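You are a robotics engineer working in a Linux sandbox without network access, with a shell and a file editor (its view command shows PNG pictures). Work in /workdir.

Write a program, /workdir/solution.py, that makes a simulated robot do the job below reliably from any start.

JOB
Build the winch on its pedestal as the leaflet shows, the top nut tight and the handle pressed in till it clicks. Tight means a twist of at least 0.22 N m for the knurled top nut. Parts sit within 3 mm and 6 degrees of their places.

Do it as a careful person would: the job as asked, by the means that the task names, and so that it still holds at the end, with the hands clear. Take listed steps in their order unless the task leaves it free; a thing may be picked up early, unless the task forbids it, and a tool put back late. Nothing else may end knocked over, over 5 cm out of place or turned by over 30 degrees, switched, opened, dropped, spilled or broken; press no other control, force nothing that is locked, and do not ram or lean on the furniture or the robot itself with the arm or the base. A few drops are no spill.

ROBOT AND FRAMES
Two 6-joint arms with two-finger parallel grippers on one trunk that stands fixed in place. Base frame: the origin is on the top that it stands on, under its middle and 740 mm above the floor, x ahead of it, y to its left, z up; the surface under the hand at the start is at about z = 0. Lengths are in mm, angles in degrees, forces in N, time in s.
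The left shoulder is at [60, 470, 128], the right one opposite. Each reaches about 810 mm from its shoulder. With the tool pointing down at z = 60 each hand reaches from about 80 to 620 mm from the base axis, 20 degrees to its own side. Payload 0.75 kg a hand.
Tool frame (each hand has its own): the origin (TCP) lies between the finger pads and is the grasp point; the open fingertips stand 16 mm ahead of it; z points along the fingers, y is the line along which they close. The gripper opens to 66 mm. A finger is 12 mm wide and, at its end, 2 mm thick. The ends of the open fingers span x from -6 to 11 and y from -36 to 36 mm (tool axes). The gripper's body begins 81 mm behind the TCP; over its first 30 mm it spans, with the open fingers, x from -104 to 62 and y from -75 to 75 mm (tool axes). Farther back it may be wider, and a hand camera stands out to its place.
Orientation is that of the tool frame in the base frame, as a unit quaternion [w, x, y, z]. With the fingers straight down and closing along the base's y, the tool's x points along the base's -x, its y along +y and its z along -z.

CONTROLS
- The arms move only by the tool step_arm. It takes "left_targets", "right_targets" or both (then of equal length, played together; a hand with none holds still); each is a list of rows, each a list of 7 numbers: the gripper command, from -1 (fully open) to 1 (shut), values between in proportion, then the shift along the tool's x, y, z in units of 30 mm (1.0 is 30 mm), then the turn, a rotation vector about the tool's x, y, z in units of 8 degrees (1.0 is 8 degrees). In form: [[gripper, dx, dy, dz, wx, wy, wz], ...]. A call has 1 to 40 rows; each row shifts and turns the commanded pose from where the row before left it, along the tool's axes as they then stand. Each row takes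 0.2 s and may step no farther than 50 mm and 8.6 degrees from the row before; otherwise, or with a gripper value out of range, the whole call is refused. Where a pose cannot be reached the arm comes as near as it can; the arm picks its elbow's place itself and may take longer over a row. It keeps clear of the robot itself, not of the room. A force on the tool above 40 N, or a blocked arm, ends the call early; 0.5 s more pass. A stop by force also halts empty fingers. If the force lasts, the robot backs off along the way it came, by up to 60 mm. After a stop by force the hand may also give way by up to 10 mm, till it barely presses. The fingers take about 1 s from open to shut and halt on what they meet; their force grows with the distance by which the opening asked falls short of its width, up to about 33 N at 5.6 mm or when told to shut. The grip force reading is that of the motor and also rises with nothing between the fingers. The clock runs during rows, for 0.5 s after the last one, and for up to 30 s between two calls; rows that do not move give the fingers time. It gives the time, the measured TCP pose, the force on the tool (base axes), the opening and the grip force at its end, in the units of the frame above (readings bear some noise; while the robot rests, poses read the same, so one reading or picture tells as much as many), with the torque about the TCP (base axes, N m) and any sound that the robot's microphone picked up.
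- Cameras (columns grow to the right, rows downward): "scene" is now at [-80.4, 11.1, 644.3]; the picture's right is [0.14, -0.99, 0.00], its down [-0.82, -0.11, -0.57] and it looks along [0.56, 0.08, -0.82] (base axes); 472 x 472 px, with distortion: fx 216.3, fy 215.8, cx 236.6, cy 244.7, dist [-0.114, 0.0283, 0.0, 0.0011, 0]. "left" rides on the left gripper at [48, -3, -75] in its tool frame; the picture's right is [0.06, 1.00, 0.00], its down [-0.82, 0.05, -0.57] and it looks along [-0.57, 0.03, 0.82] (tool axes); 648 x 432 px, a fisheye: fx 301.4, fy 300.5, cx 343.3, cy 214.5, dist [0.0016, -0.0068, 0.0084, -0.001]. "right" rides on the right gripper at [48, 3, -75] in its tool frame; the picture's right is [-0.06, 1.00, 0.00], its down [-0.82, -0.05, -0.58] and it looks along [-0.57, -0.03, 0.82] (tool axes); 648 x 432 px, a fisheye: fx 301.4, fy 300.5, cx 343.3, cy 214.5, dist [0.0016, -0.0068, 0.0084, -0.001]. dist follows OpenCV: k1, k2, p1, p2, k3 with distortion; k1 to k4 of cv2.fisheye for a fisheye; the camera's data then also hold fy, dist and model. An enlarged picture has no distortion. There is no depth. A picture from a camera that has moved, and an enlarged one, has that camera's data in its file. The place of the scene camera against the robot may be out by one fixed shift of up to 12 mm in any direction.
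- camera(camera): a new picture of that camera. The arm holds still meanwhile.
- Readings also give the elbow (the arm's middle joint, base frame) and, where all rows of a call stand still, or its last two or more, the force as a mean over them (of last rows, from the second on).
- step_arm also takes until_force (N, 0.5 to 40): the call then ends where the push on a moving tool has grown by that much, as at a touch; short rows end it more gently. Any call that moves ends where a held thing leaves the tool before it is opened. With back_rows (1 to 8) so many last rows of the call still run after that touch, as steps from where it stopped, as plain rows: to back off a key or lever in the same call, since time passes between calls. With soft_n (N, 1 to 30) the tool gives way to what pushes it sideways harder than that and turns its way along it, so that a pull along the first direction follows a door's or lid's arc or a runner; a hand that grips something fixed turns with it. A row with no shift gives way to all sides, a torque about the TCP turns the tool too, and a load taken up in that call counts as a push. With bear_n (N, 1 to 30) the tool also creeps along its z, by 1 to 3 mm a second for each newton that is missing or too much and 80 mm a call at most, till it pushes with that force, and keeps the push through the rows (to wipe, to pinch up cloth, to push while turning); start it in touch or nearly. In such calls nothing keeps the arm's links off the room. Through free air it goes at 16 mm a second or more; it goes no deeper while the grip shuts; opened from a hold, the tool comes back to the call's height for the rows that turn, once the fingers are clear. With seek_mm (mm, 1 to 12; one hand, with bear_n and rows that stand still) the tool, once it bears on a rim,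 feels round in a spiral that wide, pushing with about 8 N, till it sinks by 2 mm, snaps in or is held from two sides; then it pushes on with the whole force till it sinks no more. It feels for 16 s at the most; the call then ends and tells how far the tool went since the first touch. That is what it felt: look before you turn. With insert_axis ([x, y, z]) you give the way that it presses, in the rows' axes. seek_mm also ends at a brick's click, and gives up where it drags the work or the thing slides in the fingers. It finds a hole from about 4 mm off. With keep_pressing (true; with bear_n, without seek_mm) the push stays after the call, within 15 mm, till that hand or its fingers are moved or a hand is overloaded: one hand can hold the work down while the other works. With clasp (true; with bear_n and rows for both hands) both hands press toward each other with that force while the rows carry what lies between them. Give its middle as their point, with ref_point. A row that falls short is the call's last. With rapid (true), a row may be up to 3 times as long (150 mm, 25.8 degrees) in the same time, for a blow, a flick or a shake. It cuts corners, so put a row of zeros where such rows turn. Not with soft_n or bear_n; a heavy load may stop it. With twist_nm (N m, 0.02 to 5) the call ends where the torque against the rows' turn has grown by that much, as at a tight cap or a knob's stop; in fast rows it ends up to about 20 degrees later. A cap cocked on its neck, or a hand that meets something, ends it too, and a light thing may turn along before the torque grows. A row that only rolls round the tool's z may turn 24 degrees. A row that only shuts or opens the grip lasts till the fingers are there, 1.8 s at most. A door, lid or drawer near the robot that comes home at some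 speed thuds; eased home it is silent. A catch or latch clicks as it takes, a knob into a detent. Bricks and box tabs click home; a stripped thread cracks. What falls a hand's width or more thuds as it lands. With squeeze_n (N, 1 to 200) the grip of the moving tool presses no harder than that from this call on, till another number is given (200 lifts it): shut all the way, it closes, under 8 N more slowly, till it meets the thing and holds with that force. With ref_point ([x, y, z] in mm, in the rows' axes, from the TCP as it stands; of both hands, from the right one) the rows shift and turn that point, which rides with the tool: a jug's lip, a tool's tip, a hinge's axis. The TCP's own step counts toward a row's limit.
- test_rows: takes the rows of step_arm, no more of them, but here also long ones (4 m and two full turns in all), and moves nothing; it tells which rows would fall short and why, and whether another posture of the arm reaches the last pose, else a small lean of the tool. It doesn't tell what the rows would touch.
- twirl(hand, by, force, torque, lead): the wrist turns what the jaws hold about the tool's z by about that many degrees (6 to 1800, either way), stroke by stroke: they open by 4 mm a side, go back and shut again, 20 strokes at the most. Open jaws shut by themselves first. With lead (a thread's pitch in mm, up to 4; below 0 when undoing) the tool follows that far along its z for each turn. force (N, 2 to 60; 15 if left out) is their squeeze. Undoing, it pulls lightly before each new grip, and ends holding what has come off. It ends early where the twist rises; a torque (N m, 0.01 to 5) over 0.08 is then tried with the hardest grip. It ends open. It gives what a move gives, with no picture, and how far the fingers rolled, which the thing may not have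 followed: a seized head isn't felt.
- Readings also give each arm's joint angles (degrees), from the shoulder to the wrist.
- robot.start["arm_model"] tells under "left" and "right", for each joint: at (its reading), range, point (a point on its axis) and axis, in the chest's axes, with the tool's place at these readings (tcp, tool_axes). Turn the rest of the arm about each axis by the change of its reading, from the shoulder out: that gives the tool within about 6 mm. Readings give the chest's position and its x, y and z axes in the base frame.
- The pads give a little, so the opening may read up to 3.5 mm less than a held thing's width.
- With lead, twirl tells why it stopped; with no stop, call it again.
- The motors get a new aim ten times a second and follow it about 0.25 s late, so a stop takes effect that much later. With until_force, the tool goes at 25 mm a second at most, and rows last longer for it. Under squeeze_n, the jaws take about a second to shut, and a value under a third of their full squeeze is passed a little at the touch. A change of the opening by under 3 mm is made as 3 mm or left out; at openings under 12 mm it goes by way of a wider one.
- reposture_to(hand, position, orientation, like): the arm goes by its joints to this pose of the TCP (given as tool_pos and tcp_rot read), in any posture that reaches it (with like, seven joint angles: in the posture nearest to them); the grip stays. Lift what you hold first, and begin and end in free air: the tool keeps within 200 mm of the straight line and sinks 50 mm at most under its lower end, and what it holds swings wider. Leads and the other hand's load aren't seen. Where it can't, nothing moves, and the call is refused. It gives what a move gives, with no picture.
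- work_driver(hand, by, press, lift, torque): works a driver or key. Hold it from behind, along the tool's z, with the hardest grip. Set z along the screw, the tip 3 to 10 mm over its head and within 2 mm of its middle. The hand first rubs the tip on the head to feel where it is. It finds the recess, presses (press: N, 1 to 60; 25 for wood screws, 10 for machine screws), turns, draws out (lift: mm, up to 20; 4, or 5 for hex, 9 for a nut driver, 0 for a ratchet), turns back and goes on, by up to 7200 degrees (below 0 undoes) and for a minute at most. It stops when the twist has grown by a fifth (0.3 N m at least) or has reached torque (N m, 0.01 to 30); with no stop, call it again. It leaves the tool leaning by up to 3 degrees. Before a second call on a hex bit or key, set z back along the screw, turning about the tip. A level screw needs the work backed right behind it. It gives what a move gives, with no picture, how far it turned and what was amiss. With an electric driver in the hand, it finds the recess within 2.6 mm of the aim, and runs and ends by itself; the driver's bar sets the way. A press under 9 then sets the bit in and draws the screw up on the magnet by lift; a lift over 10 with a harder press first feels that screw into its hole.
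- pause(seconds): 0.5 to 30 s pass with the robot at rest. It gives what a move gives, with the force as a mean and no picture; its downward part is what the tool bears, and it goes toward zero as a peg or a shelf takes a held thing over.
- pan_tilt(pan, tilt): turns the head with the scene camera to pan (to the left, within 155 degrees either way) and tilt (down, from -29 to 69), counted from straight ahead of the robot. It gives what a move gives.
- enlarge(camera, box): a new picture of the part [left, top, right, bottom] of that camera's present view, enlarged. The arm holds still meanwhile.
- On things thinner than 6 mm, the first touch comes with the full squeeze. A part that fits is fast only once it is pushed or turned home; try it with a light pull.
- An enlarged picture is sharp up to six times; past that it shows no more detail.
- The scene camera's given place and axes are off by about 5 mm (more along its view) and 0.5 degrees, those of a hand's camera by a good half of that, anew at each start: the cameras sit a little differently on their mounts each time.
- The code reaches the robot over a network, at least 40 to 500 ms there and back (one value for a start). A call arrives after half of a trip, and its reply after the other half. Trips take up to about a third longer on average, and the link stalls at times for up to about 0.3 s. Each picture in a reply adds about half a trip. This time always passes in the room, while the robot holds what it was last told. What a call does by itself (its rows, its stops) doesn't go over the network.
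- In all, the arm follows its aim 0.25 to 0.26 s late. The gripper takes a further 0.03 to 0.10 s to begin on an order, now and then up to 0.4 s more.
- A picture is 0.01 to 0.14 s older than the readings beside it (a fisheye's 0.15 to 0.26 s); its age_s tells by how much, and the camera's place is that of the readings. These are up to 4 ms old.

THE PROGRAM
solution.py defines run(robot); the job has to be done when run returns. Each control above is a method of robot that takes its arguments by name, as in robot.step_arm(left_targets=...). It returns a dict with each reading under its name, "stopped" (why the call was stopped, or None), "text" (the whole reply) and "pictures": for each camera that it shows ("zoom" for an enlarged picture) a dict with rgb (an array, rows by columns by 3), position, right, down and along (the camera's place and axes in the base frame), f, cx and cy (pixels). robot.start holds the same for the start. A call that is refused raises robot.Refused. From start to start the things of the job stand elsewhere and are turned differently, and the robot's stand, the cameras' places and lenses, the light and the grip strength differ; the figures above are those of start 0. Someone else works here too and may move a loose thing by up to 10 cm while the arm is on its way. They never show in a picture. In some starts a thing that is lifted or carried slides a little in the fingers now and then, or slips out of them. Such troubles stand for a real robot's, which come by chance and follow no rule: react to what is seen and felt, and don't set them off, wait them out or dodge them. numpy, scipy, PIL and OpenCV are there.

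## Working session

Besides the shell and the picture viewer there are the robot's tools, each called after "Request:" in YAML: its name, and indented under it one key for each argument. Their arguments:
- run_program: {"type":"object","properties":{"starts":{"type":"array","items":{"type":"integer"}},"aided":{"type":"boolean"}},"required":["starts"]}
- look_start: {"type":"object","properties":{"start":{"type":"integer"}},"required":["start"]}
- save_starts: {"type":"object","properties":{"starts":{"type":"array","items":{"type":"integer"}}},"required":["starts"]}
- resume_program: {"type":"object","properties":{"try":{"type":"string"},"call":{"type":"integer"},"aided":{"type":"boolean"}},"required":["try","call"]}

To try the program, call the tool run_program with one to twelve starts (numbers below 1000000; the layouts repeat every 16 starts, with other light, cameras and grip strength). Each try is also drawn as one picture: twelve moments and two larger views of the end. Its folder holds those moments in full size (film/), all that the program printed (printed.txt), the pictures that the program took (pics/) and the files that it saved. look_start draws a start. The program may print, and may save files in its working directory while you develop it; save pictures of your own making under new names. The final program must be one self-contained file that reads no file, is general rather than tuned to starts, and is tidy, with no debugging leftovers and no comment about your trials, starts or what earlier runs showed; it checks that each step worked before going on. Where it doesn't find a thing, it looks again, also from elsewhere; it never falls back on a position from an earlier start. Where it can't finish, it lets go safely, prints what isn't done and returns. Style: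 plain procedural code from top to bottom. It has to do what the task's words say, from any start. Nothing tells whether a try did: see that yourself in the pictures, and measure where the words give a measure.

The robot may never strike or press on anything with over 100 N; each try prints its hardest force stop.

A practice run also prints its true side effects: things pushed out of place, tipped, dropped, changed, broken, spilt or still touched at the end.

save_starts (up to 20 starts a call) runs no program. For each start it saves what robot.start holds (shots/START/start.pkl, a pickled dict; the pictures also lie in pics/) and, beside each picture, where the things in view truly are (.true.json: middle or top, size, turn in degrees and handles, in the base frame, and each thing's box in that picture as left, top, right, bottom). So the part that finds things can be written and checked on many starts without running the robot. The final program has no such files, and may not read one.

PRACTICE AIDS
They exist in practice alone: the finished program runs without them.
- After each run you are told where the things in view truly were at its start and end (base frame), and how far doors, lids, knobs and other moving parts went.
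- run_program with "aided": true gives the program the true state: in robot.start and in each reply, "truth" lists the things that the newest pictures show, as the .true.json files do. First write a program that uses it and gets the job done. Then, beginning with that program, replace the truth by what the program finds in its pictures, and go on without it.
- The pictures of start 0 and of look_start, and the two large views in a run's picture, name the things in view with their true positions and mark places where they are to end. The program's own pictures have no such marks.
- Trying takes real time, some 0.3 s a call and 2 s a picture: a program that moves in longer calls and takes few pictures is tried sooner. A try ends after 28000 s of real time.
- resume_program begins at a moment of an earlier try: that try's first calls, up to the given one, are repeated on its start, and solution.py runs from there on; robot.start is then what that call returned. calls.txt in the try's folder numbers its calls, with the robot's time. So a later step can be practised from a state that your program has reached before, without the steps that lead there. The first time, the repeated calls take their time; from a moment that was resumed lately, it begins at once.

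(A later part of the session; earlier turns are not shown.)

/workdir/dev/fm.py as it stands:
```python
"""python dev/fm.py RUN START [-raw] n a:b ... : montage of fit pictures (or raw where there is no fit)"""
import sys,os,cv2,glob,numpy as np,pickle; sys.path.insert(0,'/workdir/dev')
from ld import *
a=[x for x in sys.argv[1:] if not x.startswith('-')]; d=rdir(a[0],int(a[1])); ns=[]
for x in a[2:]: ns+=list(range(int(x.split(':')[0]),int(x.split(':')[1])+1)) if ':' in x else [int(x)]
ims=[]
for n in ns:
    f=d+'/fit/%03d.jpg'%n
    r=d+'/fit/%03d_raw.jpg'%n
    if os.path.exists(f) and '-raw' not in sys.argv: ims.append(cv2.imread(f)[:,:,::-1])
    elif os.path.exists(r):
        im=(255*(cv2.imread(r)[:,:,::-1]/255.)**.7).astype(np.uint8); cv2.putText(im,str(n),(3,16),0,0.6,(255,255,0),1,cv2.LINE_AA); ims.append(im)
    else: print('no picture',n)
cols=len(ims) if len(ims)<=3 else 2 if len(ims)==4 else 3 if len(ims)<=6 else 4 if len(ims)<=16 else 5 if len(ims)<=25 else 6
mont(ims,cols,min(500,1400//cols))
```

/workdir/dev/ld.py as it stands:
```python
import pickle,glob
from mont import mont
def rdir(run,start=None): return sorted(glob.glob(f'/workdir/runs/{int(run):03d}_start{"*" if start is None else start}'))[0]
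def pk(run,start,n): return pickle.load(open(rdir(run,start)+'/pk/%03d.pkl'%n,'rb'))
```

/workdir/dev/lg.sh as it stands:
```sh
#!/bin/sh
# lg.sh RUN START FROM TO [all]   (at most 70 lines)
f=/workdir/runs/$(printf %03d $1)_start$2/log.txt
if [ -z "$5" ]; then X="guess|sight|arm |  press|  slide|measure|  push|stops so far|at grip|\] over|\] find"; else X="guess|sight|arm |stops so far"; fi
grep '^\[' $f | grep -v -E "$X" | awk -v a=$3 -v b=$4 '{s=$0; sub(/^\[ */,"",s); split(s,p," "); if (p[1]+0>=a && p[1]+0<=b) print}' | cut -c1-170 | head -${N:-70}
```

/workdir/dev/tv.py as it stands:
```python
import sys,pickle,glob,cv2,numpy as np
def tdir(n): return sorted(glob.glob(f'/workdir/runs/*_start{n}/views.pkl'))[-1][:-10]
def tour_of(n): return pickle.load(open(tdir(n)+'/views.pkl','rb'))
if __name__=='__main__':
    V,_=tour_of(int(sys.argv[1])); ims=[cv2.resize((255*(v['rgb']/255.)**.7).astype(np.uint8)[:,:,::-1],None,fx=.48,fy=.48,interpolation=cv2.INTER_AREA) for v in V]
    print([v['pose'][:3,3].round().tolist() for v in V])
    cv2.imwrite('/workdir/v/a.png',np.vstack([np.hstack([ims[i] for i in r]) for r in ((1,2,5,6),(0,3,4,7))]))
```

View /workdir/v/a.png

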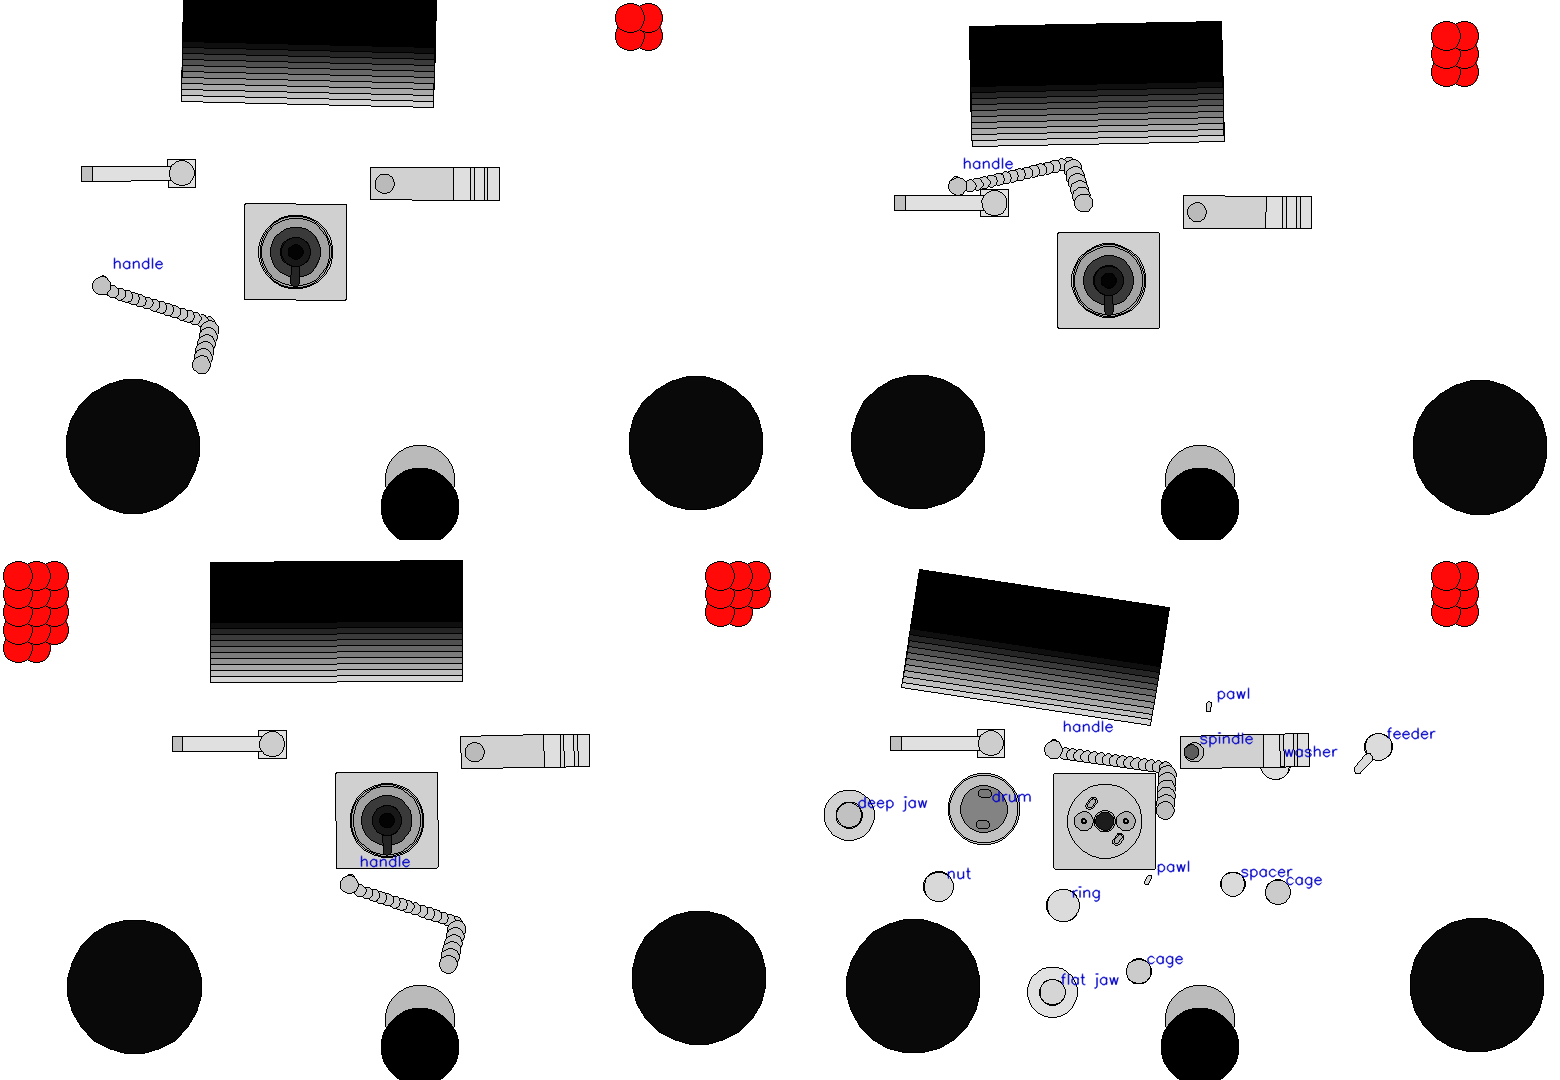

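```bash
cd /workdir && N=60 dev/lg.sh 40 6 2429 2545 all | grep -v push | cut -c1-150; python dev/fm.py 40 6 223:230
```

```text
[2429 1223 p223] gripped handle 12.6 32.7 [ 0.55  0.31 -0.4  -0.04  0.3  -0.06]
[2439 1228 p224] measure handle [ 0.67  0.23 -0.23  0.63  0.67  0.02] 0.71 264
[2447 1232 p225] measure spindle [ 0.66 -0.16  0.54  0.    0.   -0.  ] 0.64 150
[2453 1235 p226] measure spindle [ 1.84 -0.14  0.92 -0.    0.   -0.  ] 0.68 149
[2453 1235 p226] measure handle [-0.45 -0.7   1.59 -1.54 -0.97 -0.14] 0.71 227
[2466 1240 p226] over 6 [ 0.02 -0.18 -0.97  0.14  0.32  0.67]
[2467 1241 p226]   press [ 0.01  0.01 12.82 -0.15  0.37  0.71] [ 0.41  0.29 -0.32] [-0.6 -0.5 -2.6]
[2469 1241 p226]   press [ 0.42  0.42 10.55 -0.15  0.37  0.71] [ 0.05  0.06 -1.04] [-0.3 -1.7 -2.8]
[2471 1242 p226]   press [ 0.12 -0.03  7.78  0.06  0.12  0.52] [-0.09 -0.06 -1.56] [ 1.2  0.1 -2.1]
[2472 1243 p226]   press [ 0.11 -0.25  4.63 -0.33  0.21  0.61] [ 0.08  0.08 -1.42] [-0.8 -0.7 -2.3]
[2474 1243 p226]   press [ 0.3   0.22  3.19 -0.18  0.28  0.59] [-0.19 -0.13 -3.01] [-0.8 -2.  -2.1]
[2476 1244 p226]   press [ 0.31  0.15  2.66 -0.33  0.22  0.6 ] [-0.09 -0.02 -4.76] [ 0.1  0.4 -2.4]
[2477 1245 p226]   press [ 0.1   0.14  2.5  -0.29  0.14  0.68] [-0.23 -0.14 -4.86] [ 0.3  0.1 -2. ]
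[2479 1245 p226]   press [ 0.21  0.14  2.11 -0.29  0.15  0.68] [ 0.11  0.1  -4.38] [-0.3 -0.4 -2. ]
[2481 1246 p226]   press [ 0.14  0.13  2.08 -0.36  0.11  0.71] [-0.17 -0.19 -3.9 ] [ 0.7  0.2 -2. ]
[2482 1247 p226]   press [ 0.13 -0.11  1.36 -0.68  0.41  0.64] [-0.21 -0.24 -3.11] [-1.   1.  -1.3]
[2516 1263 p226] TEXT heard: snap
[2521 1265 p226] in at attempt 0
[2531 1269 p227] measure handle [ 0.65 -0.42  0.53 -0.33 -0.35  0.18] 0.35 367
[2531 1269 p227] inspect handle False [0. 0. 0. 0. 0. 0.]
[2535 1271 p228] measure handle [ 1.59  1.51  1.02 -0.77  0.97 -0.17] 0.26 312
[2535 1271 p228] inspect handle False [0. 0. 0. 0. 0. 0.]
[2540 1273 p229] measure handle [-0.51 -0.2  -0.17  0.07  0.64 -0.22] 0.36 359
[2540 1273 p229] inspect handle False [0. 0. 0. 0. 0. 0.]
[2544 1275 p230] measure handle [ 0.95 -2.14  0.68 -0.14  0.83  0.48] 0.29 388
[2544 1275 p230] inspect handle False [0. 0. 0. 0. 0. 0.]
[2544 1275 p230] TROUBLE the handle is not on its seat
[2544 1275 p230] STATE trouble2544 t=2544.00
```

View /workdir/v/a.png

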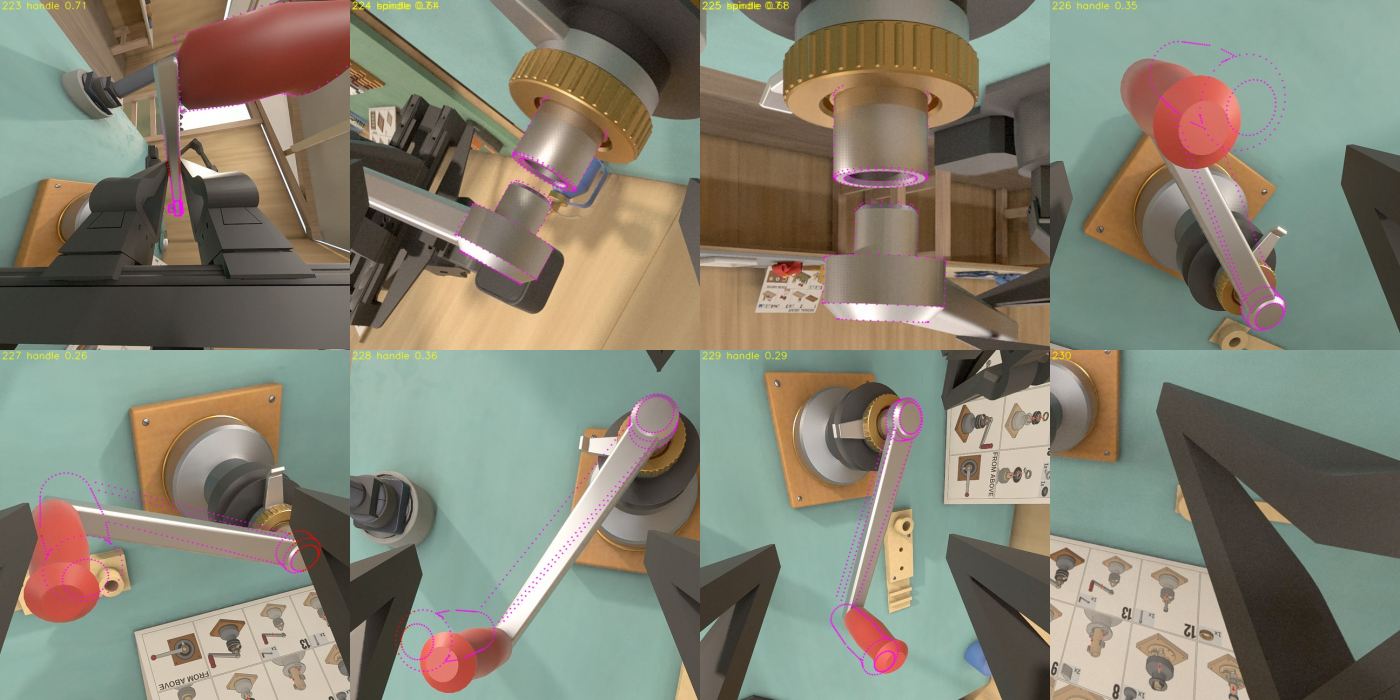

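```bash
cd /workdir && for f in runs/0{38,39,40}_start*/log.txt; do echo $f; grep -E "^\[" $f | grep -E -B400 "slipped|not where|not under" | grep -E "gripped|slipped|not where|not under|thud" | grep -B1 -E "slipped|not where|not under|thud" | grep -v '^--' | cut -c1-90; done; dev/lg.sh 40 4 440 520 all | grep -v measure | cut -c1-140; grep -n "slip\|slid" runs/040_start4/calls.txt | head; head -c 600 runs/040_start4/calls.txt
```

```text
runs/038_start2/log.txt
[2100  926 p196] gripped spindle 24.4 33.0 [ 0.26  0.31 -0.59 -0.02 -0.13 -0.09]
[2102  927 p196] TROUBLE the spindle slipped out
runs/038_start3/log.txt
runs/039_start0/log.txt
runs/039_start1/log.txt
[ 417  225 p94] gripped pin 6.4 32.6 [ 0.18  0.12  0.   -0.01 -0.51 -0.65]
[ 472  245 p99] TROUBLE the gear is not where it was
[ 810  359 p130] gripped pawl 15.8 33.0 [ 0.07  0.13 -0.48 -0.6  -0.04  0.03]
[ 816  361 p130] TROUBLE the pawl slipped out
runs/039_start4/log.txt
runs/039_start5/log.txt
[ 389  223 p96] gripped pin 6.7 32.9 [-0.47  0.1  -0.03  0.25 -0.32  0.15]
[ 430  239 p101] TROUBLE the gear is not where it was
[ 543  282 p118] gripped gear 30.3 33.6 [ 0.01  0.68 -0.36 -0.12 -0.4  -0.36]
[ 545  282 p118] TROUBLE the gear slipped out
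runs/040_start0/log.txt
[1168  718 p148] gripped pawl 15.8 33.0 [ 0.26 -0.14  0.5   0.25  0.37  0.07]
[1169  719 p148] TROUBLE the pawl slipped out
runs/040_start10/log.txt
[ 268  320 p81] TROUBLE the handle is not where it was
[ 304  351 p96] TROUBLE the handle is not where it was
[ 340  383 p111] TROUBLE the handle is not where it was
[ 781  577 p159] gripped washer 48.6 32.8 [-0.09  0.26 -0.19  0.16  0.39  0.6 ]
[ 785  579 p159] TROUBLE the washer slipped out
runs/040_start11/log.txt
[ 837  576 p123] gripped washer 48.7 32.7 [ 0.09 -0.59 -0.38  0.02  0.23 -0.12]
[ 842  578 p123] TEXT heard: thud
[ 842  578 p123] TROUBLE the washer slipped out
runs/040_start4/log.txt
[ 441  406 p97] gripped gear 30.5 33.0 [-0.09  0.51  0.43  0.48  0.16  0.04]
[ 456  414 p97] TEXT heard: thud
[ 456  414 p97] TROUBLE the gear slipped out
[ 495  436 p111] gripped gear 30.0 32.7 [-0.04 -0.94  0.04 -0.19  0.37  0.29]
[ 497  436 p111] TROUBLE the gear slipped out
runs/040_start6/log.txt
[1387  799 p148] gripped pawl 15.8 32.6 [-0.02  0.28  0.3  -0.46 -0.11  0.11]
[1442  821 p153] TROUBLE the pawl is not where it was
runs/040_start7/log.txt
runs/040_start8/log.txt
[ 377  408 p135] gripped pin 6.5 32.9 [-0.5  -0.32  0.32  0.08  0.03 -0.11]
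[ 418  426 p140] TROUBLE the gear is not where it was
runs/040_start9/log.txt
[ 440  406 p97] at grip 2 [-0.11  0.47  0.42  0.52  0.16 -0.07]
[ 441  406 p97] gripped gear 30.5 33.0 [-0.09  0.51  0.43  0.48  0.16  0.04]
[ 456  414 p97] TEXT heard: thud
[ 456  414 p97] TROUBLE the gear slipped out
[ 456  414 p97] STATE trouble456 t=456.40
[ 472  428 p109] find gear [448.16  75.35   6.11] 0.0 0.86
[ 472  428 p109] PLAN gear [448.16  75.35   0.11] left lean 30 score 27.6 {'seat_spin': 90.0, 'release': 1.0} 
[ 482  431 p110] closely gear 0.74 [0.62 0.45 0.33 0.   0.   0.12]
[ 494  435 p111] at grip 1 [ 0.02 -0.73  0.02 -0.15  0.25  0.08]
[ 495  436 p111] gripped gear 30.0 32.7 [-0.04 -0.94  0.04 -0.19  0.37  0.29]
[ 497  436 p111] TROUBLE the gear slipped out
[ 497  436 p111] STATE trouble497 t=497.30
[ 517  450 p123] find gear [446.25  77.02   6.12] 0.0 0.85
[ 517  450 p123] PLAN gear [446.25  77.02   0.12] left lean 35 score 27.0 {'seat_spin': 90.0, 'release': 1.0} 
1 0.8 s reposture_to
2 3.6 s step_arm
3 4.4 s reposture_to
4 7.9 s step_arm
5 9.3 s pan_tilt
6 9.5 s camera
7 9.7 s enlarge
8 11.6 s step_arm
9 11.8 s enlarge
10 13.3 s step_arm
11 13.5 s enlarge
12 14.8 s step_arm
13 14.9 s enlarge
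14 18.4 s step_arm
15 18.6 s enlarge
16 24.7 s step_arm
17 24.8 s enlarge
18 28.5 s step_arm
19 28.6 s enlarge
20 33.2 s step_arm
21 33.3 s enlarge
22 37.7 s step_arm
23 37.8 s enlarge
24 44.7 s step_arm
25 44.9 s enlarge
26 49.5 s step_arm
27 49.6 s enlarge
28 53.0 s step_arm
29 53.1 s enlarge
30 59.9 s step_arm
31 60.1 s enlarge
32 63.2 s step_arm
33 63.4 s enlar
```

```bash
cd /workdir && cat dev/debug.py; cat t/aid.py; cat dev/fake.py; ls runs/040_start4 | head -50 | tr '\n' ' '
```

```text
import numpy as np, pickle, time, os, sys, cv2
np.set_printoptions(precision=2,suppress=True,linewidth=220)
DBG={'pics':[],'log':None,'t':0,'n':0,'truth':None,'calls':0,'keep':False,'fits':0}
def _sol():
    f=sys._getframe(2)
    return f.f_globals
def note(*a):
    if a[0]=='TROUBLE': DBG.setdefault('troubles',[]).append('%d %s'%(DBG['t'],a[1][:50]))
    if DBG['log'] is None: DBG['log']=open('log.txt','a'); DBG['t0']=time.time()
    print('[%4d %4.0f p%d]'%(DBG['t'],time.time()-DBG['t0'],DBG['n']),*[np.round(x,2) if isinstance(x,(float,np.floating)) else x for x in a],file=DBG['log'],flush=True)
def note_call(h,reply):
    DBG['t']=reply['time_s']; DBG['calls']+=1
    if reply['stopped']: note('STOPPED',h,reply['stopped'])
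    for l in reply['text'].split('\n'):
        if l and not l.startswith(('time_s','left_','right_','chest ','head pan','left joints allow','right joints allow','stops so far','stopped in')): note('TEXT',l[:400])
def note_settle(h,k,miss):
    DBG['settle']=(k,miss)
    if DBG.get('verbose'): note('  settle',k,miss)
def note_picture(p,reply):
    p['n']=DBG['n']; DBG['n']+=1
    if reply.get('truth'): DBG['truth']=reply['truth']; p['truth']=reply['truth']
    os.makedirs('fit',exist_ok=True); cv2.imwrite('fit/%03d_raw.jpg'%p['n'],p['rgb'][:,:,::-1],[cv2.IMWRITE_JPEG_QUALITY,92])
    if DBG['keep']:
        os.makedirs('pk',exist_ok=True); pickle.dump(p,open('pk/%03d.pkl'%p['n'],'wb'))
def note_fit(p,seen,edges_from,tag=''):
    g=sys._getframe(1).f_globals
    if not DBG.get('draw',True) or 'n' not in p: return
    E=edges_from(np.linalg.inv(seen)[:3,3],p); u=g['project'](p,g['carry'](seen,E[:,:3])); ok=g['uncovered'](p,u)
    im=p.setdefault('drawn',(255*(p['rgb']/255.)**.7).astype(np.uint8)[:,:,::-1].copy())
    for x,k in zip(u,ok):
        if np.abs(x).max()<5000: cv2.circle(im,(int(x[0]*16),int(x[1]*16)),14,(255,0,255) if k else (0,0,255),-1,cv2.LINE_AA,4)
    if 'n' not in p: return
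    cv2.putText(im,'%d %s'%(p['n'],tag),(3,16),0,0.6,(0,255,255),1,cv2.LINE_AA)
    os.makedirs('fit',exist_ok=True); cv2.imwrite('fit/%03d.jpg'%p['n'],im,[cv2.IMWRITE_JPEG_QUALITY,90])
def note_plan(thing,plan):
    g=plan['grip']; lean=np.degrees(np.arctan2(g[2,0],-g[2,2]))
    note('PLAN',thing['kind'],thing['pose'][:3,3],plan['hand'],'lean %.0f score %.1f'%(lean,plan['score']),{k:float(v) for k,v in plan.items() if k in('angle','seat_spin','release')},plan['relay'][:2,3] if 'relay' in plan else '')
def note_creep(h,change,moved,bias):
    if DBG.get('verbose'): note('    creep',change,moved,bias)
def note_views(views):
    pickle.dump(([{k:(x.round().astype(np.uint8) if k=='rgb' else x) for k,x in v.items() if k in('rgb','fingers','camera','pose','f','cx','cy')} for v in views],sys._getframe(1).f_globals['JOB']['robot'].start.get('truth')),open('views.pkl' if not os.path.exists('step00.pkl') else 'views_%d.pkl'%DBG['t'],'wb'))
def note_state(name):
    g=sys._getframe(1).f_globals
    if name=='trouble': name+='%d'%DBG['t']
    note('STATE',name,'t=%.2f'%DBG['t'])
    pickle.dump(({h:dict(a,reply=None) for h,a in g['ARM'].items()},{k:v for k,v in g['JOB'].items() if k not in('robot','hook')},DBG['t']),open(name+'.pkl','wb'))
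def note_end():
    note_state_g=sys._getframe(1).f_globals; J=note_state_g['JOB']
    note('END',J['done']); print('done',J['done'],'real %.0f s'%(time.time()-DBG['t0']),'troubles',DBG.get('troubles',[]))

def note_keep(p,yes):
    if yes: os.makedirs('pk',exist_ok=True); pickle.dump({k:v for k,v in p.items() if k!='drawn'},open('pk/%03d.pkl'%p['n'],'wb'))
NAMES={'gear pin':'pin','drum washer':'washer','roller cage':'cage','stripper ring':'ring','feeder arm':'feeder','knurled top nut':'nut'}
def truth_pedestal(robot):
    tr={t['name']:t for t in robot.start['truth']}
    ped=np.round((np.array(tr['drum washer']['centre'])+[-115,304,0]-[330,0,0])/50)*50+[330,0,0]
    JOB['pedestal']=shift(ped[0],ped[1],0); x,y=ped[:2]
    JOB['fixtures']=pedestal_blocks()+[block(x+335,y+6,5,270,0,95,215),block(-40,0,60,700),block(60,470,90,170),block(60,-470,90,170),block(300,0,5,120,0,600,800)]
    return ped
def truth_things(truth):
    JOB['things']=[]
    for t in truth:
        k=NAMES.get(t['name'],t['name'])
        if k in KINDS:
            M=shift(t['centre'][0],t['centre'][1],t['foot_top_z'][0])@about(2,t['yaw'])
            if k=='feeder': M=M@about(2,-90)@shift(-17,0,0)
            JOB['things'].append(dict(kind=k,pose=M,state='loose'))
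        elif 'handle' in k: JOB['fixtures'].append(block(*t['centre'][:2],18,t['foot_top_z'][1],t['yaw'],100))
    x,y=JOB['pedestal'][:2,3]+(115,-304)
    JOB['fixtures']+=[block(x,y+114,1,17,0,27,69),block(x,y,1,6,0,27,45),block(x,y+13,1,12,0,27,3),block(x,y-10,1,12,0,27,3),block(x,y+159,16,40)]
def show_truth(robot,h,names):
    T=robot.camera(camera=h).get('truth')
    for t in T:
        if NAMES.get(t['name'],t['name']) in names and norm(np.array(t['centre'][:2])-JOB['pedestal'][:2,3])<100: note('TRUTH',t['name'],np.array(t['centre'])-JOB['pedestal'][:3,3],t['yaw'],t['tilt'],t['foot_top_z'])
def save_state(name='state.pkl'):
    pickle.dump(({h:dict(ARM[h],reply=None) for h in HANDS},{k:v for k,v in JOB.items() if k not in('robot','hook')},DBG['t']),open(name,'wb'))
def load_state(robot,path):
    A,J,_=pickle.load(open(path,'rb')); JOB.update(J,robot=robot)
    JOB.setdefault('tried',[])
    for h in HANDS: ARM[h]=dict(dict(thing=None,weight=0,bias=np.zeros(6)),**A[h])
    for t in JOB['things']: t.setdefault('step',dict(on='pedestal'))
    if 'left_tool_pos' in robot.start: take_readings(robot.start)
def quick_start(robot,path):
    """no calibration: take it from an earlier run of the same start"""
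    wake_up(robot); truth_pedestal(robot); JOB['base']=dict(kind='pedestal',pose=JOB['pedestal'],state='built')
    for h in HANDS: park(h)
    A,J,_=pickle.load(open(path,'rb')); JOB.update(J,robot=robot); JOB['fixtures']+=[block(60,470,90,170),block(60,-470,90,170)]
    for h in HANDS: ARM[h].update({k:A[h][k] for k in('errors','knowledge','sightings','eye','eye_doubt','mount')})
def refresh(robot,kind):
    """aided stand-in for re-finding"""
    for tilt,pan in ((58,0),(58,40),(58,-40)):
        robot.pan_tilt(pan=pan,tilt=tilt)
        for t in robot.camera(camera='scene')['truth']:
            if NAMES.get(t['name'],t['name'])==kind:
                th=[x for x in JOB['things'] if x['kind']==kind and x['state']!='built'][0]
                note('REFRESH',t)
                M=shift(*t['centre'][:2],0)@about(2,t['yaw'])
                if kind=='feeder': M=M@about(2,-90)@shift(-17,0,0)
                th.update(pose=M,state='loose'); return
"""a crude stand-in for the robot (blank pictures, measure() returns its guess), to shake out bugs"""
import pickle,sys,os,numpy as np
FK=os.environ.get('FK','/tmp/fk'); os.makedirs(FK,exist_ok=True); os.chdir(FK)
if os.path.exists('log.txt'): os.remove('log.txt')
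G={'__name__':'sol'}; exec(compile(open('/workdir/solution.py').read(),'solution.py','exec'),G); globals().update({k:v for k,v in G.items() if k!='__name__'})
DBG['keep']=False
class Robot:
    class Refused(Exception): pass
    def __init__(s,n,state=None):
        s.start=pickle.load(open(f'/workdir/shots/{n}/start.pkl','rb')); s.t=0; s.calls=0; s.pics=0; s.rows=0; s.w={h:66. for h in HANDS}; s.cmd={}; s.twist=0
        for h in HANDS:
            if state: s.cmd[h]=chain(h,state[h]['aim'])[2]
            else:
                q=np.delete(s.start[h+'_joint angles'],2); s.cmd[h]=chain(h,q+droop(h,q)[0])[2]
        if state: s.start.update(s.reply())
        s.start.setdefault('truth',[])
    def reply(s,stopped=None):
        r=dict(time_s=s.t,stopped=stopped,text='',truth=[])
        for h in HANDS:
            a=solve_chain(h,s.cmd[h]); assert np.isfinite(a).all(),'out of reach'
            q=a-droop(h,a)[0]; q=a-droop(h,q)[0]; T=chain(h,q)[2]
            r.update({h+'_tool_pos':T[:3,3].tolist(),h+'_tcp_rot':np.roll(Rotation.from_matrix(T[:3,:3]).as_quat(),1).tolist(),h+'_grip_width':s.w[h],h+'_force':[0,0,0],h+'_moment':[0,0,0],h+'_finger_force':0,h+'_joint angles':np.insert(q,2,0).tolist()})
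        return r
    def step_arm(s,left_targets=None,right_targets=None,**k):
        s.calls+=1; stopped=None
        for h,rows in (('left',left_targets),('right',right_targets)):
            if not rows: continue
            assert 1<=len(rows)<=40
            for row in rows:
                d=np.array(row[1:])*[30,30,30,8,8,8]; assert np.isfinite(d).all() and norm(d[:3])<=50 and norm(d[3:])<=8.6 and abs(row[0])<=1,d
                s.cmd[h]=s.cmd[h]@pose(d); s.t+=0.2; s.rows+=1
            w=33*(1-row[0])
            if w<1:
                tip=carry(hand_pose(h),(3,0,10))
                near=[t for t in JOB['things'] if t['state']=='held' and t['hand']==h] or sorted(JOB['things'],key=lambda t:min(norm(carry(pose_of(t),p)-tip) for p in ((0,0,height_of(t['kind'])-5),(0,0,height_of(t['kind'])/2),(BALANCE*(t['kind']=='handle'),0,height_of(t['kind'])-5))))
                w=KINDS[near[0]['kind']]['width']-1.5 if near and s.w[h]>5 else 0
            s.w[h]=w
        if 'twist_nm' in k:
            s.twist+=1
            if s.twist>8: stopped='twist'
        s.t+=0.5; return s.reply(stopped)
    def reposture_to(s,hand,position,orientation,like=None):
        T=shift(*position); T[:3,:3]=Rotation.from_quat(np.roll(orientation,-1)).as_matrix(); s.cmd[hand]=T; s.calls+=1; return s.reply()
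    def camera(s,camera,box=None):
        s.pics+=1; return dict(s.reply(),pictures={camera:dict(s.start['pictures'][camera])})
    enlarge=camera
    def pan_tilt(s,pan,tilt): return s.reply()
    def pause(s,seconds): return s.reply()
def blind():
    G['measure']=lambda pictures,thing,*a,**k:(pose_of(thing),0.9)
calls.txt film film.png fit log.txt pics pk printed.txt solution.py step00.pkl step01.pkl step02.pkl step03.pkl step04.pkl step05.pkl step06.pkl step07.pkl step08.pkl step09.pkl step10.pkl step11.pkl step12.pkl step13.pkl step14.pkl step15.pkl step16.pkl step17.pkl step18.pkl step19.pkl trouble1987.pkl trouble2010.pkl trouble456.pkl trouble497.pkl views.pkl views_472.pkl views_517.pkl 
```

```bash
cd /workdir
ls /tmp/tr/*.pkl | tr '\n' ' '; cat dev/tr.py | head -50; ls runs/*/step00.pkl; N=30 dev/lg.sh 40 9 1900 2080 all | grep -E "push|PLAN|snap" | cut -c1-150; cat src/40_vision.py
```

```text
/tmp/tr/0.pkl /tmp/tr/1.pkl /tmp/tr/2.pkl /tmp/tr/3.pkl /tmp/tr/30303.pkl /tmp/tr/33.pkl /tmp/tr/5.pkl /tmp/tr/606.pkl /tmp/tr/7.pkl /tmp/tr/70707.pkl /tmp/tr/789012.pkl /tmp/tr/901234.pkl """offline recognition on saved tours: python dev/tr.py N.."""
import sys; sys.path.insert(0,'/workdir/dev')
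from lib import *
from tv import *
from views import PED,NAMES
DBG['draw']=False; os.makedirs('/tmp/tr',exist_ok=True); os.chdir('/tmp/tr')
def setup(n):
    V,T=tour_of(n); A,J,_=pickle.load(open((glob.glob(tdir(n)+'/state.pkl')+glob.glob(tdir(n)+'/step00.pkl'))[0],'rb')); JOB.clear(); JOB.update(J); ARM.update(A)
    JOB['things']=[dict(kind=s['kind'],state='lost',pose=np.eye(4)) for s in STEPS]; JOB['furniture']={}; JOB['unknown']=[]; JOB['not there']=[]
    for v in V: v['rgb']=v['rgb'].astype(np.uint8); v.pop('n',0)
    P=JOB['pedestal']; out=[]
    for t in T: out.append((NAMES.get(t['name'],t['name']),carry(P,np.array(t['centre'])-[*PED[n%16],0]),t['yaw']+heading(P[:,0]),t['tilt']))
    return V,P,out
def draw(v):
    im=(255*(v['rgb']/255.)**.75).astype(np.uint8)[:,:,::-1].copy(); v['free']=free_pixels(v,known_blocks()); fr=free_pixels(v,all_obstacles())|2*strange_pixels(v)
    im[cv2.morphologyEx(fr,cv2.MORPH_GRADIENT,np.ones((2,2),np.uint8))>0]=(0,255,255)
    for t in JOB['things']:
        if t['state']!='lost':
            E=part_edges(t['kind'],carry(inv(t['pose']),v['pose'][:3,3])); u=pixels(v,carry(t['pose'],E[:,:3]))
            if abs(u).max()>3000: continue
            for x in u: cv2.circle(im,(int(x[0]*16),int(x[1]*16)),14,(255,0,255),-1,cv2.LINE_AA,4)
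            cv2.putText(im,'%s %.2f'%(t['kind'],t.get('merit',0)),(int(u[:,0].max()),int(u[:,1].min())),0,0.8,(255,255,255),2)
    return im
if __name__=='__main__':
  for n in map(int,sys.argv[1:]):
    V,P,T=setup(n); DBG['log']=open('log%d.txt'%n,'w'); DBG['t0']=t0=time.time(); recognise(V,0.6); s='%d %.0fs'%(n,time.time()-t0)
    for k,off in (('rack',(116,-145)),('stand',(132,189))):
        if k in JOB['furniture']:
            r=inv(P)@JOB['furniture'][k]
            if norm(r[:2,3]-off)>4 or abs(heading(r[:,0]))>2.5: s+=' | %s OFF %s %.0f'%(k,r[:2,3].round(),heading(r[:,0]))
    if 'leaflet' in JOB['furniture']: r=inv(P)@JOB['furniture']['leaflet']; s+=' | L %s %.0f'%(r[:2,3].round(),heading(r[:,0]))
    s+=' | missing '+','.join([k for k in FURNITURE if missing(k)]+[t['kind'] for t in JOB['things'] if t['state']=='lost'])
    kinds={t[0] for t in T if sum(x[0]==t[0] for x in T)==sum(x['kind']==t[0] for x in STEPS)}; D=[]
    for t in JOB['things']:
        if t['kind']=='handle' and t['state']=='loose': s+=' | H %s %s %.2f'%(carry(inv(P)@t['pose'],[(0,0,0),(KNOB,0,122)]).round().tolist(),round(lean_of(t['pose'])),t['merit'])
    for t in JOB['things']:
        if t['state']=='loose' and t['kind'] in kinds:
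            c=carry(t['pose'],(17*(t['kind']=='feeder'),0,height_of(t['kind'])/2)); d,x=min([(norm(c[:2]-x[1][:2]),x) for x in T if x[0]==t['kind']],key=lambda a:a[0]); D.append(d)
            dy=wrap(heading(t['pose'][:,0])-x[2]+90*(t['kind']=='feeder'))
            if d>5 or t['kind'] in('pawl','feeder') and abs(dy)>20 or toppled(t['kind'],t['pose']): s+=' | %s %s d %.0f yaw %.0f m %.2f lean %.0f'%(t['kind'],c[:2].round(),d,dy,t['merit'],lean_of(t['pose']))
    s+=' | med %.1f low %s'%(np.median(D),min((round(float(t['merit']),2),t['kind']) for t in JOB['things'] if 'merit' in t))
    if 'strange_blocks' in globals(): JOB['unknown']=strange_blocks(V); s+=' strange %d'%len(JOB['unknown'])
    print(s,flush=True); ims=[draw(v) for v in V]
    cv2.imwrite('%d.jpg'%n,np.vstack([np.hstack([ims[i%len(ims)] for i in r]) for r in (((1,2,5,6),(0,3,4,7)) if len(ims)==8 else ((2,3,8,9),(1,4,7,10),(0,5,6,11)))])); pickle.dump((ARM,JOB,0),open('%d.pkl'%n,'wb'))
  import resource; print('peak MB',resource.getrusage(resource.RUSAGE_SELF).ru_maxrss//1024)
runs/038_start2/step00.pkl
runs/038_start3/step00.pkl
runs/039_start1/step00.pkl
runs/039_start5/step00.pkl
runs/040_start0/step00.pkl
runs/040_start10/step00.pkl
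runs/040_start11/step00.pkl
runs/040_start4/step00.pkl
runs/040_start6/step00.pkl
runs/040_start7/step00.pkl
runs/040_start8/step00.pkl
runs/040_start9/step00.pkl
# ---------------------------------------------------------------- cameras

def given_pose(picture):
    m = shift(*picture['position'])
    u, _, v = np.linalg.svd(np.array([picture['right'], picture['down'], picture['along']], float).T)
    m[:3, :3] = u @ v
    return m


def project(picture, points):
    """The pixels of points given in the camera's own frame."""
    x, y, z = points[..., 0], points[..., 1], points[..., 2]
    k = picture.get('dist')
    if picture.get('model') == 'fisheye':
        r = np.hypot(x, y) + 1e-9
        angle = np.arctan2(r, z)
        scale = angle * np.polyval([k[3], k[2], k[1], k[0], 1], angle ** 2) / r
        u, v = x * scale, y * scale
    else:
        u, v = x / np.maximum(z, 1e-3), y / np.maximum(z, 1e-3)
        if k is not None:
            r2 = np.minimum(u * u + v * v, 4)
            scale = np.polyval([k[4], k[1], k[0], 1], r2)
            u, v = (u * scale + 2 * k[2] * u * v + k[3] * (r2 + 2 * u * u),
                    v * scale + 2 * k[3] * u * v + k[2] * (r2 + 2 * v * v))
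    return np.stack([picture['f'] * u + picture['cx'], picture.get('fy', picture['f']) * v + picture['cy']], -1)


def pixels(picture, points):
    """The pixels of points of the room."""
    return project(picture, carry(inv(picture['pose']), points))


def snap(camera, points=None, margin=10):
    """A new picture; with points (in the camera's own frame), an enlarged one that takes them in."""
    if points is None:
        reply = JOB['robot'].camera(camera=camera)
    else:
        whole = JOB['lens'][camera]
        size = np.array(whole['rgb'].shape[1::-1])
        spots = np.clip(project(whole, np.asarray(points, float)), 0, size)
        half = np.clip(np.ptp(spots, axis=0).max() / 2 + margin, 40, size.min() / 2)
        middle = np.clip((spots.min(0) + spots.max(0)) / 2, half, size - half)
        reply = JOB['robot'].enlarge(camera=camera, box=[int(v) for v in np.r_[middle - half, middle + half]])
    picture = dict(next(iter(reply['pictures'].values())), camera=camera)
    if camera in ARM:
        picture.update(q=ARM[camera]['q'], width=ARM[camera]['width'], pose=camera_pose(camera, ARM[camera]['q']))
    else:
        picture['pose'] = given_pose(picture)
    note_picture(picture, reply)  #D
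    return picture


def sample(image, spots):
    spots = spots.astype(np.float32)
    return cv2.remap(image, spots[..., 0], spots[..., 1], cv2.INTER_LINEAR, borderMode=cv2.BORDER_REPLICATE)


def tones(picture):
    """Log brightness and two colour differences, in which an edge is as strong in shade as in light."""
    if 'tones' not in picture:
        level = np.log(cv2.GaussianBlur(picture['rgb'].astype(np.float32), (0, 0), 1.0) + 4) / 2
        picture['tones'] = np.dstack([level.mean(2), 1.5 * (level[..., 0] - level[..., 1]), level[..., 1] - level[..., 2]])
    return picture['tones']


# ---------------------------------------------------------------- fitting a thing's edges to pictures
# Edges are rows of a point and the direction of the edge there, in the thing's own frame.

def circle(radius, z, centre=(0, 0), count=40):
    a = (np.arange(count) + 0.5) * 2 * np.pi / count
    return np.c_[centre[0] + radius * np.cos(a), centre[1] + radius * np.sin(a), np.full(count, z),
                 -np.sin(a), np.cos(a), np.zeros(count)]


def segment(a, b, count=8):
    a, b = np.array(a, float), np.array(b, float)
    return np.c_[a + (np.arange(count)[:, None] + 0.5) / count * (b - a), np.tile((b - a) / norm(b - a), (count, 1))]


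def polygon(corners, z, spacing=1.5):
    corners = np.c_[corners, np.full(len(corners), z)]
    return np.vstack([segment(a, b, 1 + int(norm(b - a) / spacing)) for a, b in zip(corners, np.roll(corners, -1, 0))])


def flanks(low, high, eye, count=10):
    """The two outlines, seen from the eye, of an upright cylinder or cone between two circles (radius, height)."""
    (r0, z0), (r1, z1) = low, high
    at_eye = r0 + (r1 - r0) * (eye[2] - z0) / (z1 - z0)
    spread = np.degrees(np.arccos(np.clip(at_eye / (norm(eye[:2]) + 1e-9), -1, 1)))
    ways = [about(2, heading(eye) + s * spread)[:2, 0] for s in (-1, 1)]
    return np.vstack([segment([*r0 * way, z0], [*r1 * way, z1], count) for way in ways])


def behind(points, eye, radius, low, high, centre=(0, 0)):
    """Which points an upright cylinder hides from the eye."""
    ray, start = eye - points[:, :3], points[:, :2] - centre
    a, b = (ray[:, :2] ** 2).sum(1) + 1e-9, (start * ray[:, :2]).sum(1)
    square = b * b - a * ((start ** 2).sum(1) - radius ** 2)
    root = np.sqrt(np.maximum(square, 0))
    levels = np.sort((np.array([low, high]) - points[:, 2:3]) / (ray[:, 2:] + 1e-9), axis=1)
    enter = np.maximum(np.maximum((-b - root) / a, levels[:, 0]), 0)
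    return (square > 0) & (np.minimum(np.minimum((root - b) / a, levels[:, 1]), 1) > enter)


def edge_pixels(picture, seen, edges):
    """Where edges lie in a picture, and their normals; seen is the thing's pose in the camera's frame."""
    spots = project(picture, carry(seen, edges[:, :3]))
    along = project(picture, carry(seen, edges[:, :3] + 0.1 * edges[:, 3:6])) - spots
    along /= norm(along, axis=1, keepdims=True) + 1e-12
    return spots, along[:, ::-1] * [-1, 1]


def uncovered(picture, spots, border=4):
    """Which pixels lie in the picture and are not behind the camera's own fingers."""
    height, width = picture['rgb'].shape[:2]
    inside = ((spots > border) & (spots < (width - border - 1, height - border - 1))).all(-1)
    if 'fingers' not in picture:
        picture['fingers'] = finger_mask(picture)
    return inside & (picture['fingers'][np.clip(spots[..., 1], 0, height - 1).astype(int),
                                        np.clip(spots[..., 0], 0, width - 1).astype(int)] == 0)


def nearest_edges(picture, spots, normals, reach):
    """How far along each normal the likeliest edge of the picture lies, and its strength."""
    steps = np.arange(-reach - 2, reach + 3.0)
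    across = spots[:, None] + steps[:, None] * normals[:, None]
    strip = sum(sample(tones(picture), across + k * normals[:, None, ::-1] * [-1, 1]) for k in (-2, 0, 2)) / 3
    slope = norm(strip[:, 2:] - strip[:, :-2], axis=2) / 2
    peaks = (slope[:, 1:-1] >= slope[:, 2:]) & (slope[:, 1:-1] > slope[:, :-2])
    score = peaks * np.sqrt(slope[:, 1:-1]) * np.exp(-(steps[2:-2] / reach) ** 2)
    rows, best = np.arange(len(spots)), score.argmax(1) + 1
    before, top, after = slope[rows, best - 1], slope[rows, best], slope[rows, best + 1]
    offset = steps[best + 1] + np.clip(0.5 * (before - after) / (before - 2 * top + after - 1e-12), -0.5, 0.5)
    return offset, top * (score.max(1) > 0)


def fit_edges(pictures, edges_from, seen_in, x, spread, reaches=(10, 6, 4, 3), prior=None):
    """Fits the numbers x so that a thing's edges lie on those of the pictures. seen_in(x, picture) is the thing's
    pose in the camera's frame, edges_from(eye, picture) its visible edges, spread how far x may be from the prior.
    Returns x, the share of the visible edges that were met, their number, and what the pictures tell about x."""
    x = np.array(x, float)
    prior = x.copy() if prior is None else prior
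    stiffness = np.diag(1 / np.asarray(spread, float) ** 2)
    for reach in reaches:
        misses, effects, count = [np.zeros(0)], [np.zeros((0, len(x)))], 0
        for picture in pictures:
            seen = seen_in(x, picture)
            edges = edges_from(inv(seen)[:3, 3], picture)
            spots, normals = edge_pixels(picture, seen, edges)
            keep = uncovered(picture, spots)
            if not keep.any():
                continue
            edges, spots, normals = edges[keep], spots[keep], normals[keep]
            offset, strength = nearest_edges(picture, spots, normals, reach)
            effect = slopes(lambda y: (project(picture, carry(seen_in(y, picture), edges[:, :3])) * normals).sum(1), x)[1]
            misses.append(-offset[strength > FAINTEST_EDGE])
            effects.append(effect[strength > FAINTEST_EDGE])
            count += len(edges)
        miss, effect, change = np.concatenate(misses), np.vstack(effects), np.zeros(len(x))
        for scale in np.linspace(reach / 2, reach / 5, 8):
            weight = 1 / (1 + ((miss + effect @ change) / scale) ** 2) ** 2
            told = effect.T @ (effect * weight[:, None])
            change = -np.linalg.solve(told + stiffness, effect.T @ (weight * miss) + stiffness @ (x - prior))
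        x += change
    return x, (abs(miss + effect @ change) < 1.2).sum() / max(count, 1), count, told


def slide_to_match(picture, guesses, edges, reach):
    """Of some guesses at a thing's pose in the camera's frame, the one that matches the picture best when it is
    slid by up to reach pixels. Returns its index, the slide and the match."""
    shrink = max(1.0, reach / 30)
    key = ('ridges', round(shrink, 1))
    shrink = key[1]
    if key not in picture:
        small = cv2.resize(tones(picture), None, fx=1 / shrink, fy=1 / shrink, interpolation=cv2.INTER_AREA)
        small = cv2.GaussianBlur(small, (0, 0), 1.0)
        free = uncovered(picture, (np.dstack(np.meshgrid(*map(np.arange, small.shape[1::-1]))) + 0.5) * shrink)
        gx, gy = cv2.Sobel(small, -1, 1, 0) / 8, cv2.Sobel(small, -1, 0, 1) / 8
        picture[key] = []
        for a in np.arange(8) * np.pi / 8:
            ridge = norm(gx * np.float32(np.cos(a)) + gy * np.float32(np.sin(a)), axis=2)
            ridge /= ridge + 0.02
            picture[key].append(np.pad((ridge - cv2.GaussianBlur(ridge, (0, 0), 6)) * free, 70))
    ridges, r = picture[key], int(reach / shrink) + 1
    best = None
    for index, seen in enumerate(guesses):
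        spots, normals = edge_pixels(picture, seen, edges)
        match = np.zeros((2 * r + 1, 2 * r + 1), np.float32)
        corners = np.round((spots + 0.5) / shrink - 0.5).astype(int) + 70 - r
        for (u, v), k in zip(corners, np.round(heading(normals) / 22.5).astype(int) % 8):
            if 0 <= u < ridges[k].shape[1] - 2 * r and 0 <= v < ridges[k].shape[0] - 2 * r:
                match += ridges[k][v:v + 2 * r + 1, u:u + 2 * r + 1]
        v, u = np.unravel_index(match.argmax(), match.shape)
        if best is None or match[v, u] / len(edges) > best[2]:
            best = index, np.array([u - r, v - r]) * shrink, match[v, u] / len(edges)
    return best
```

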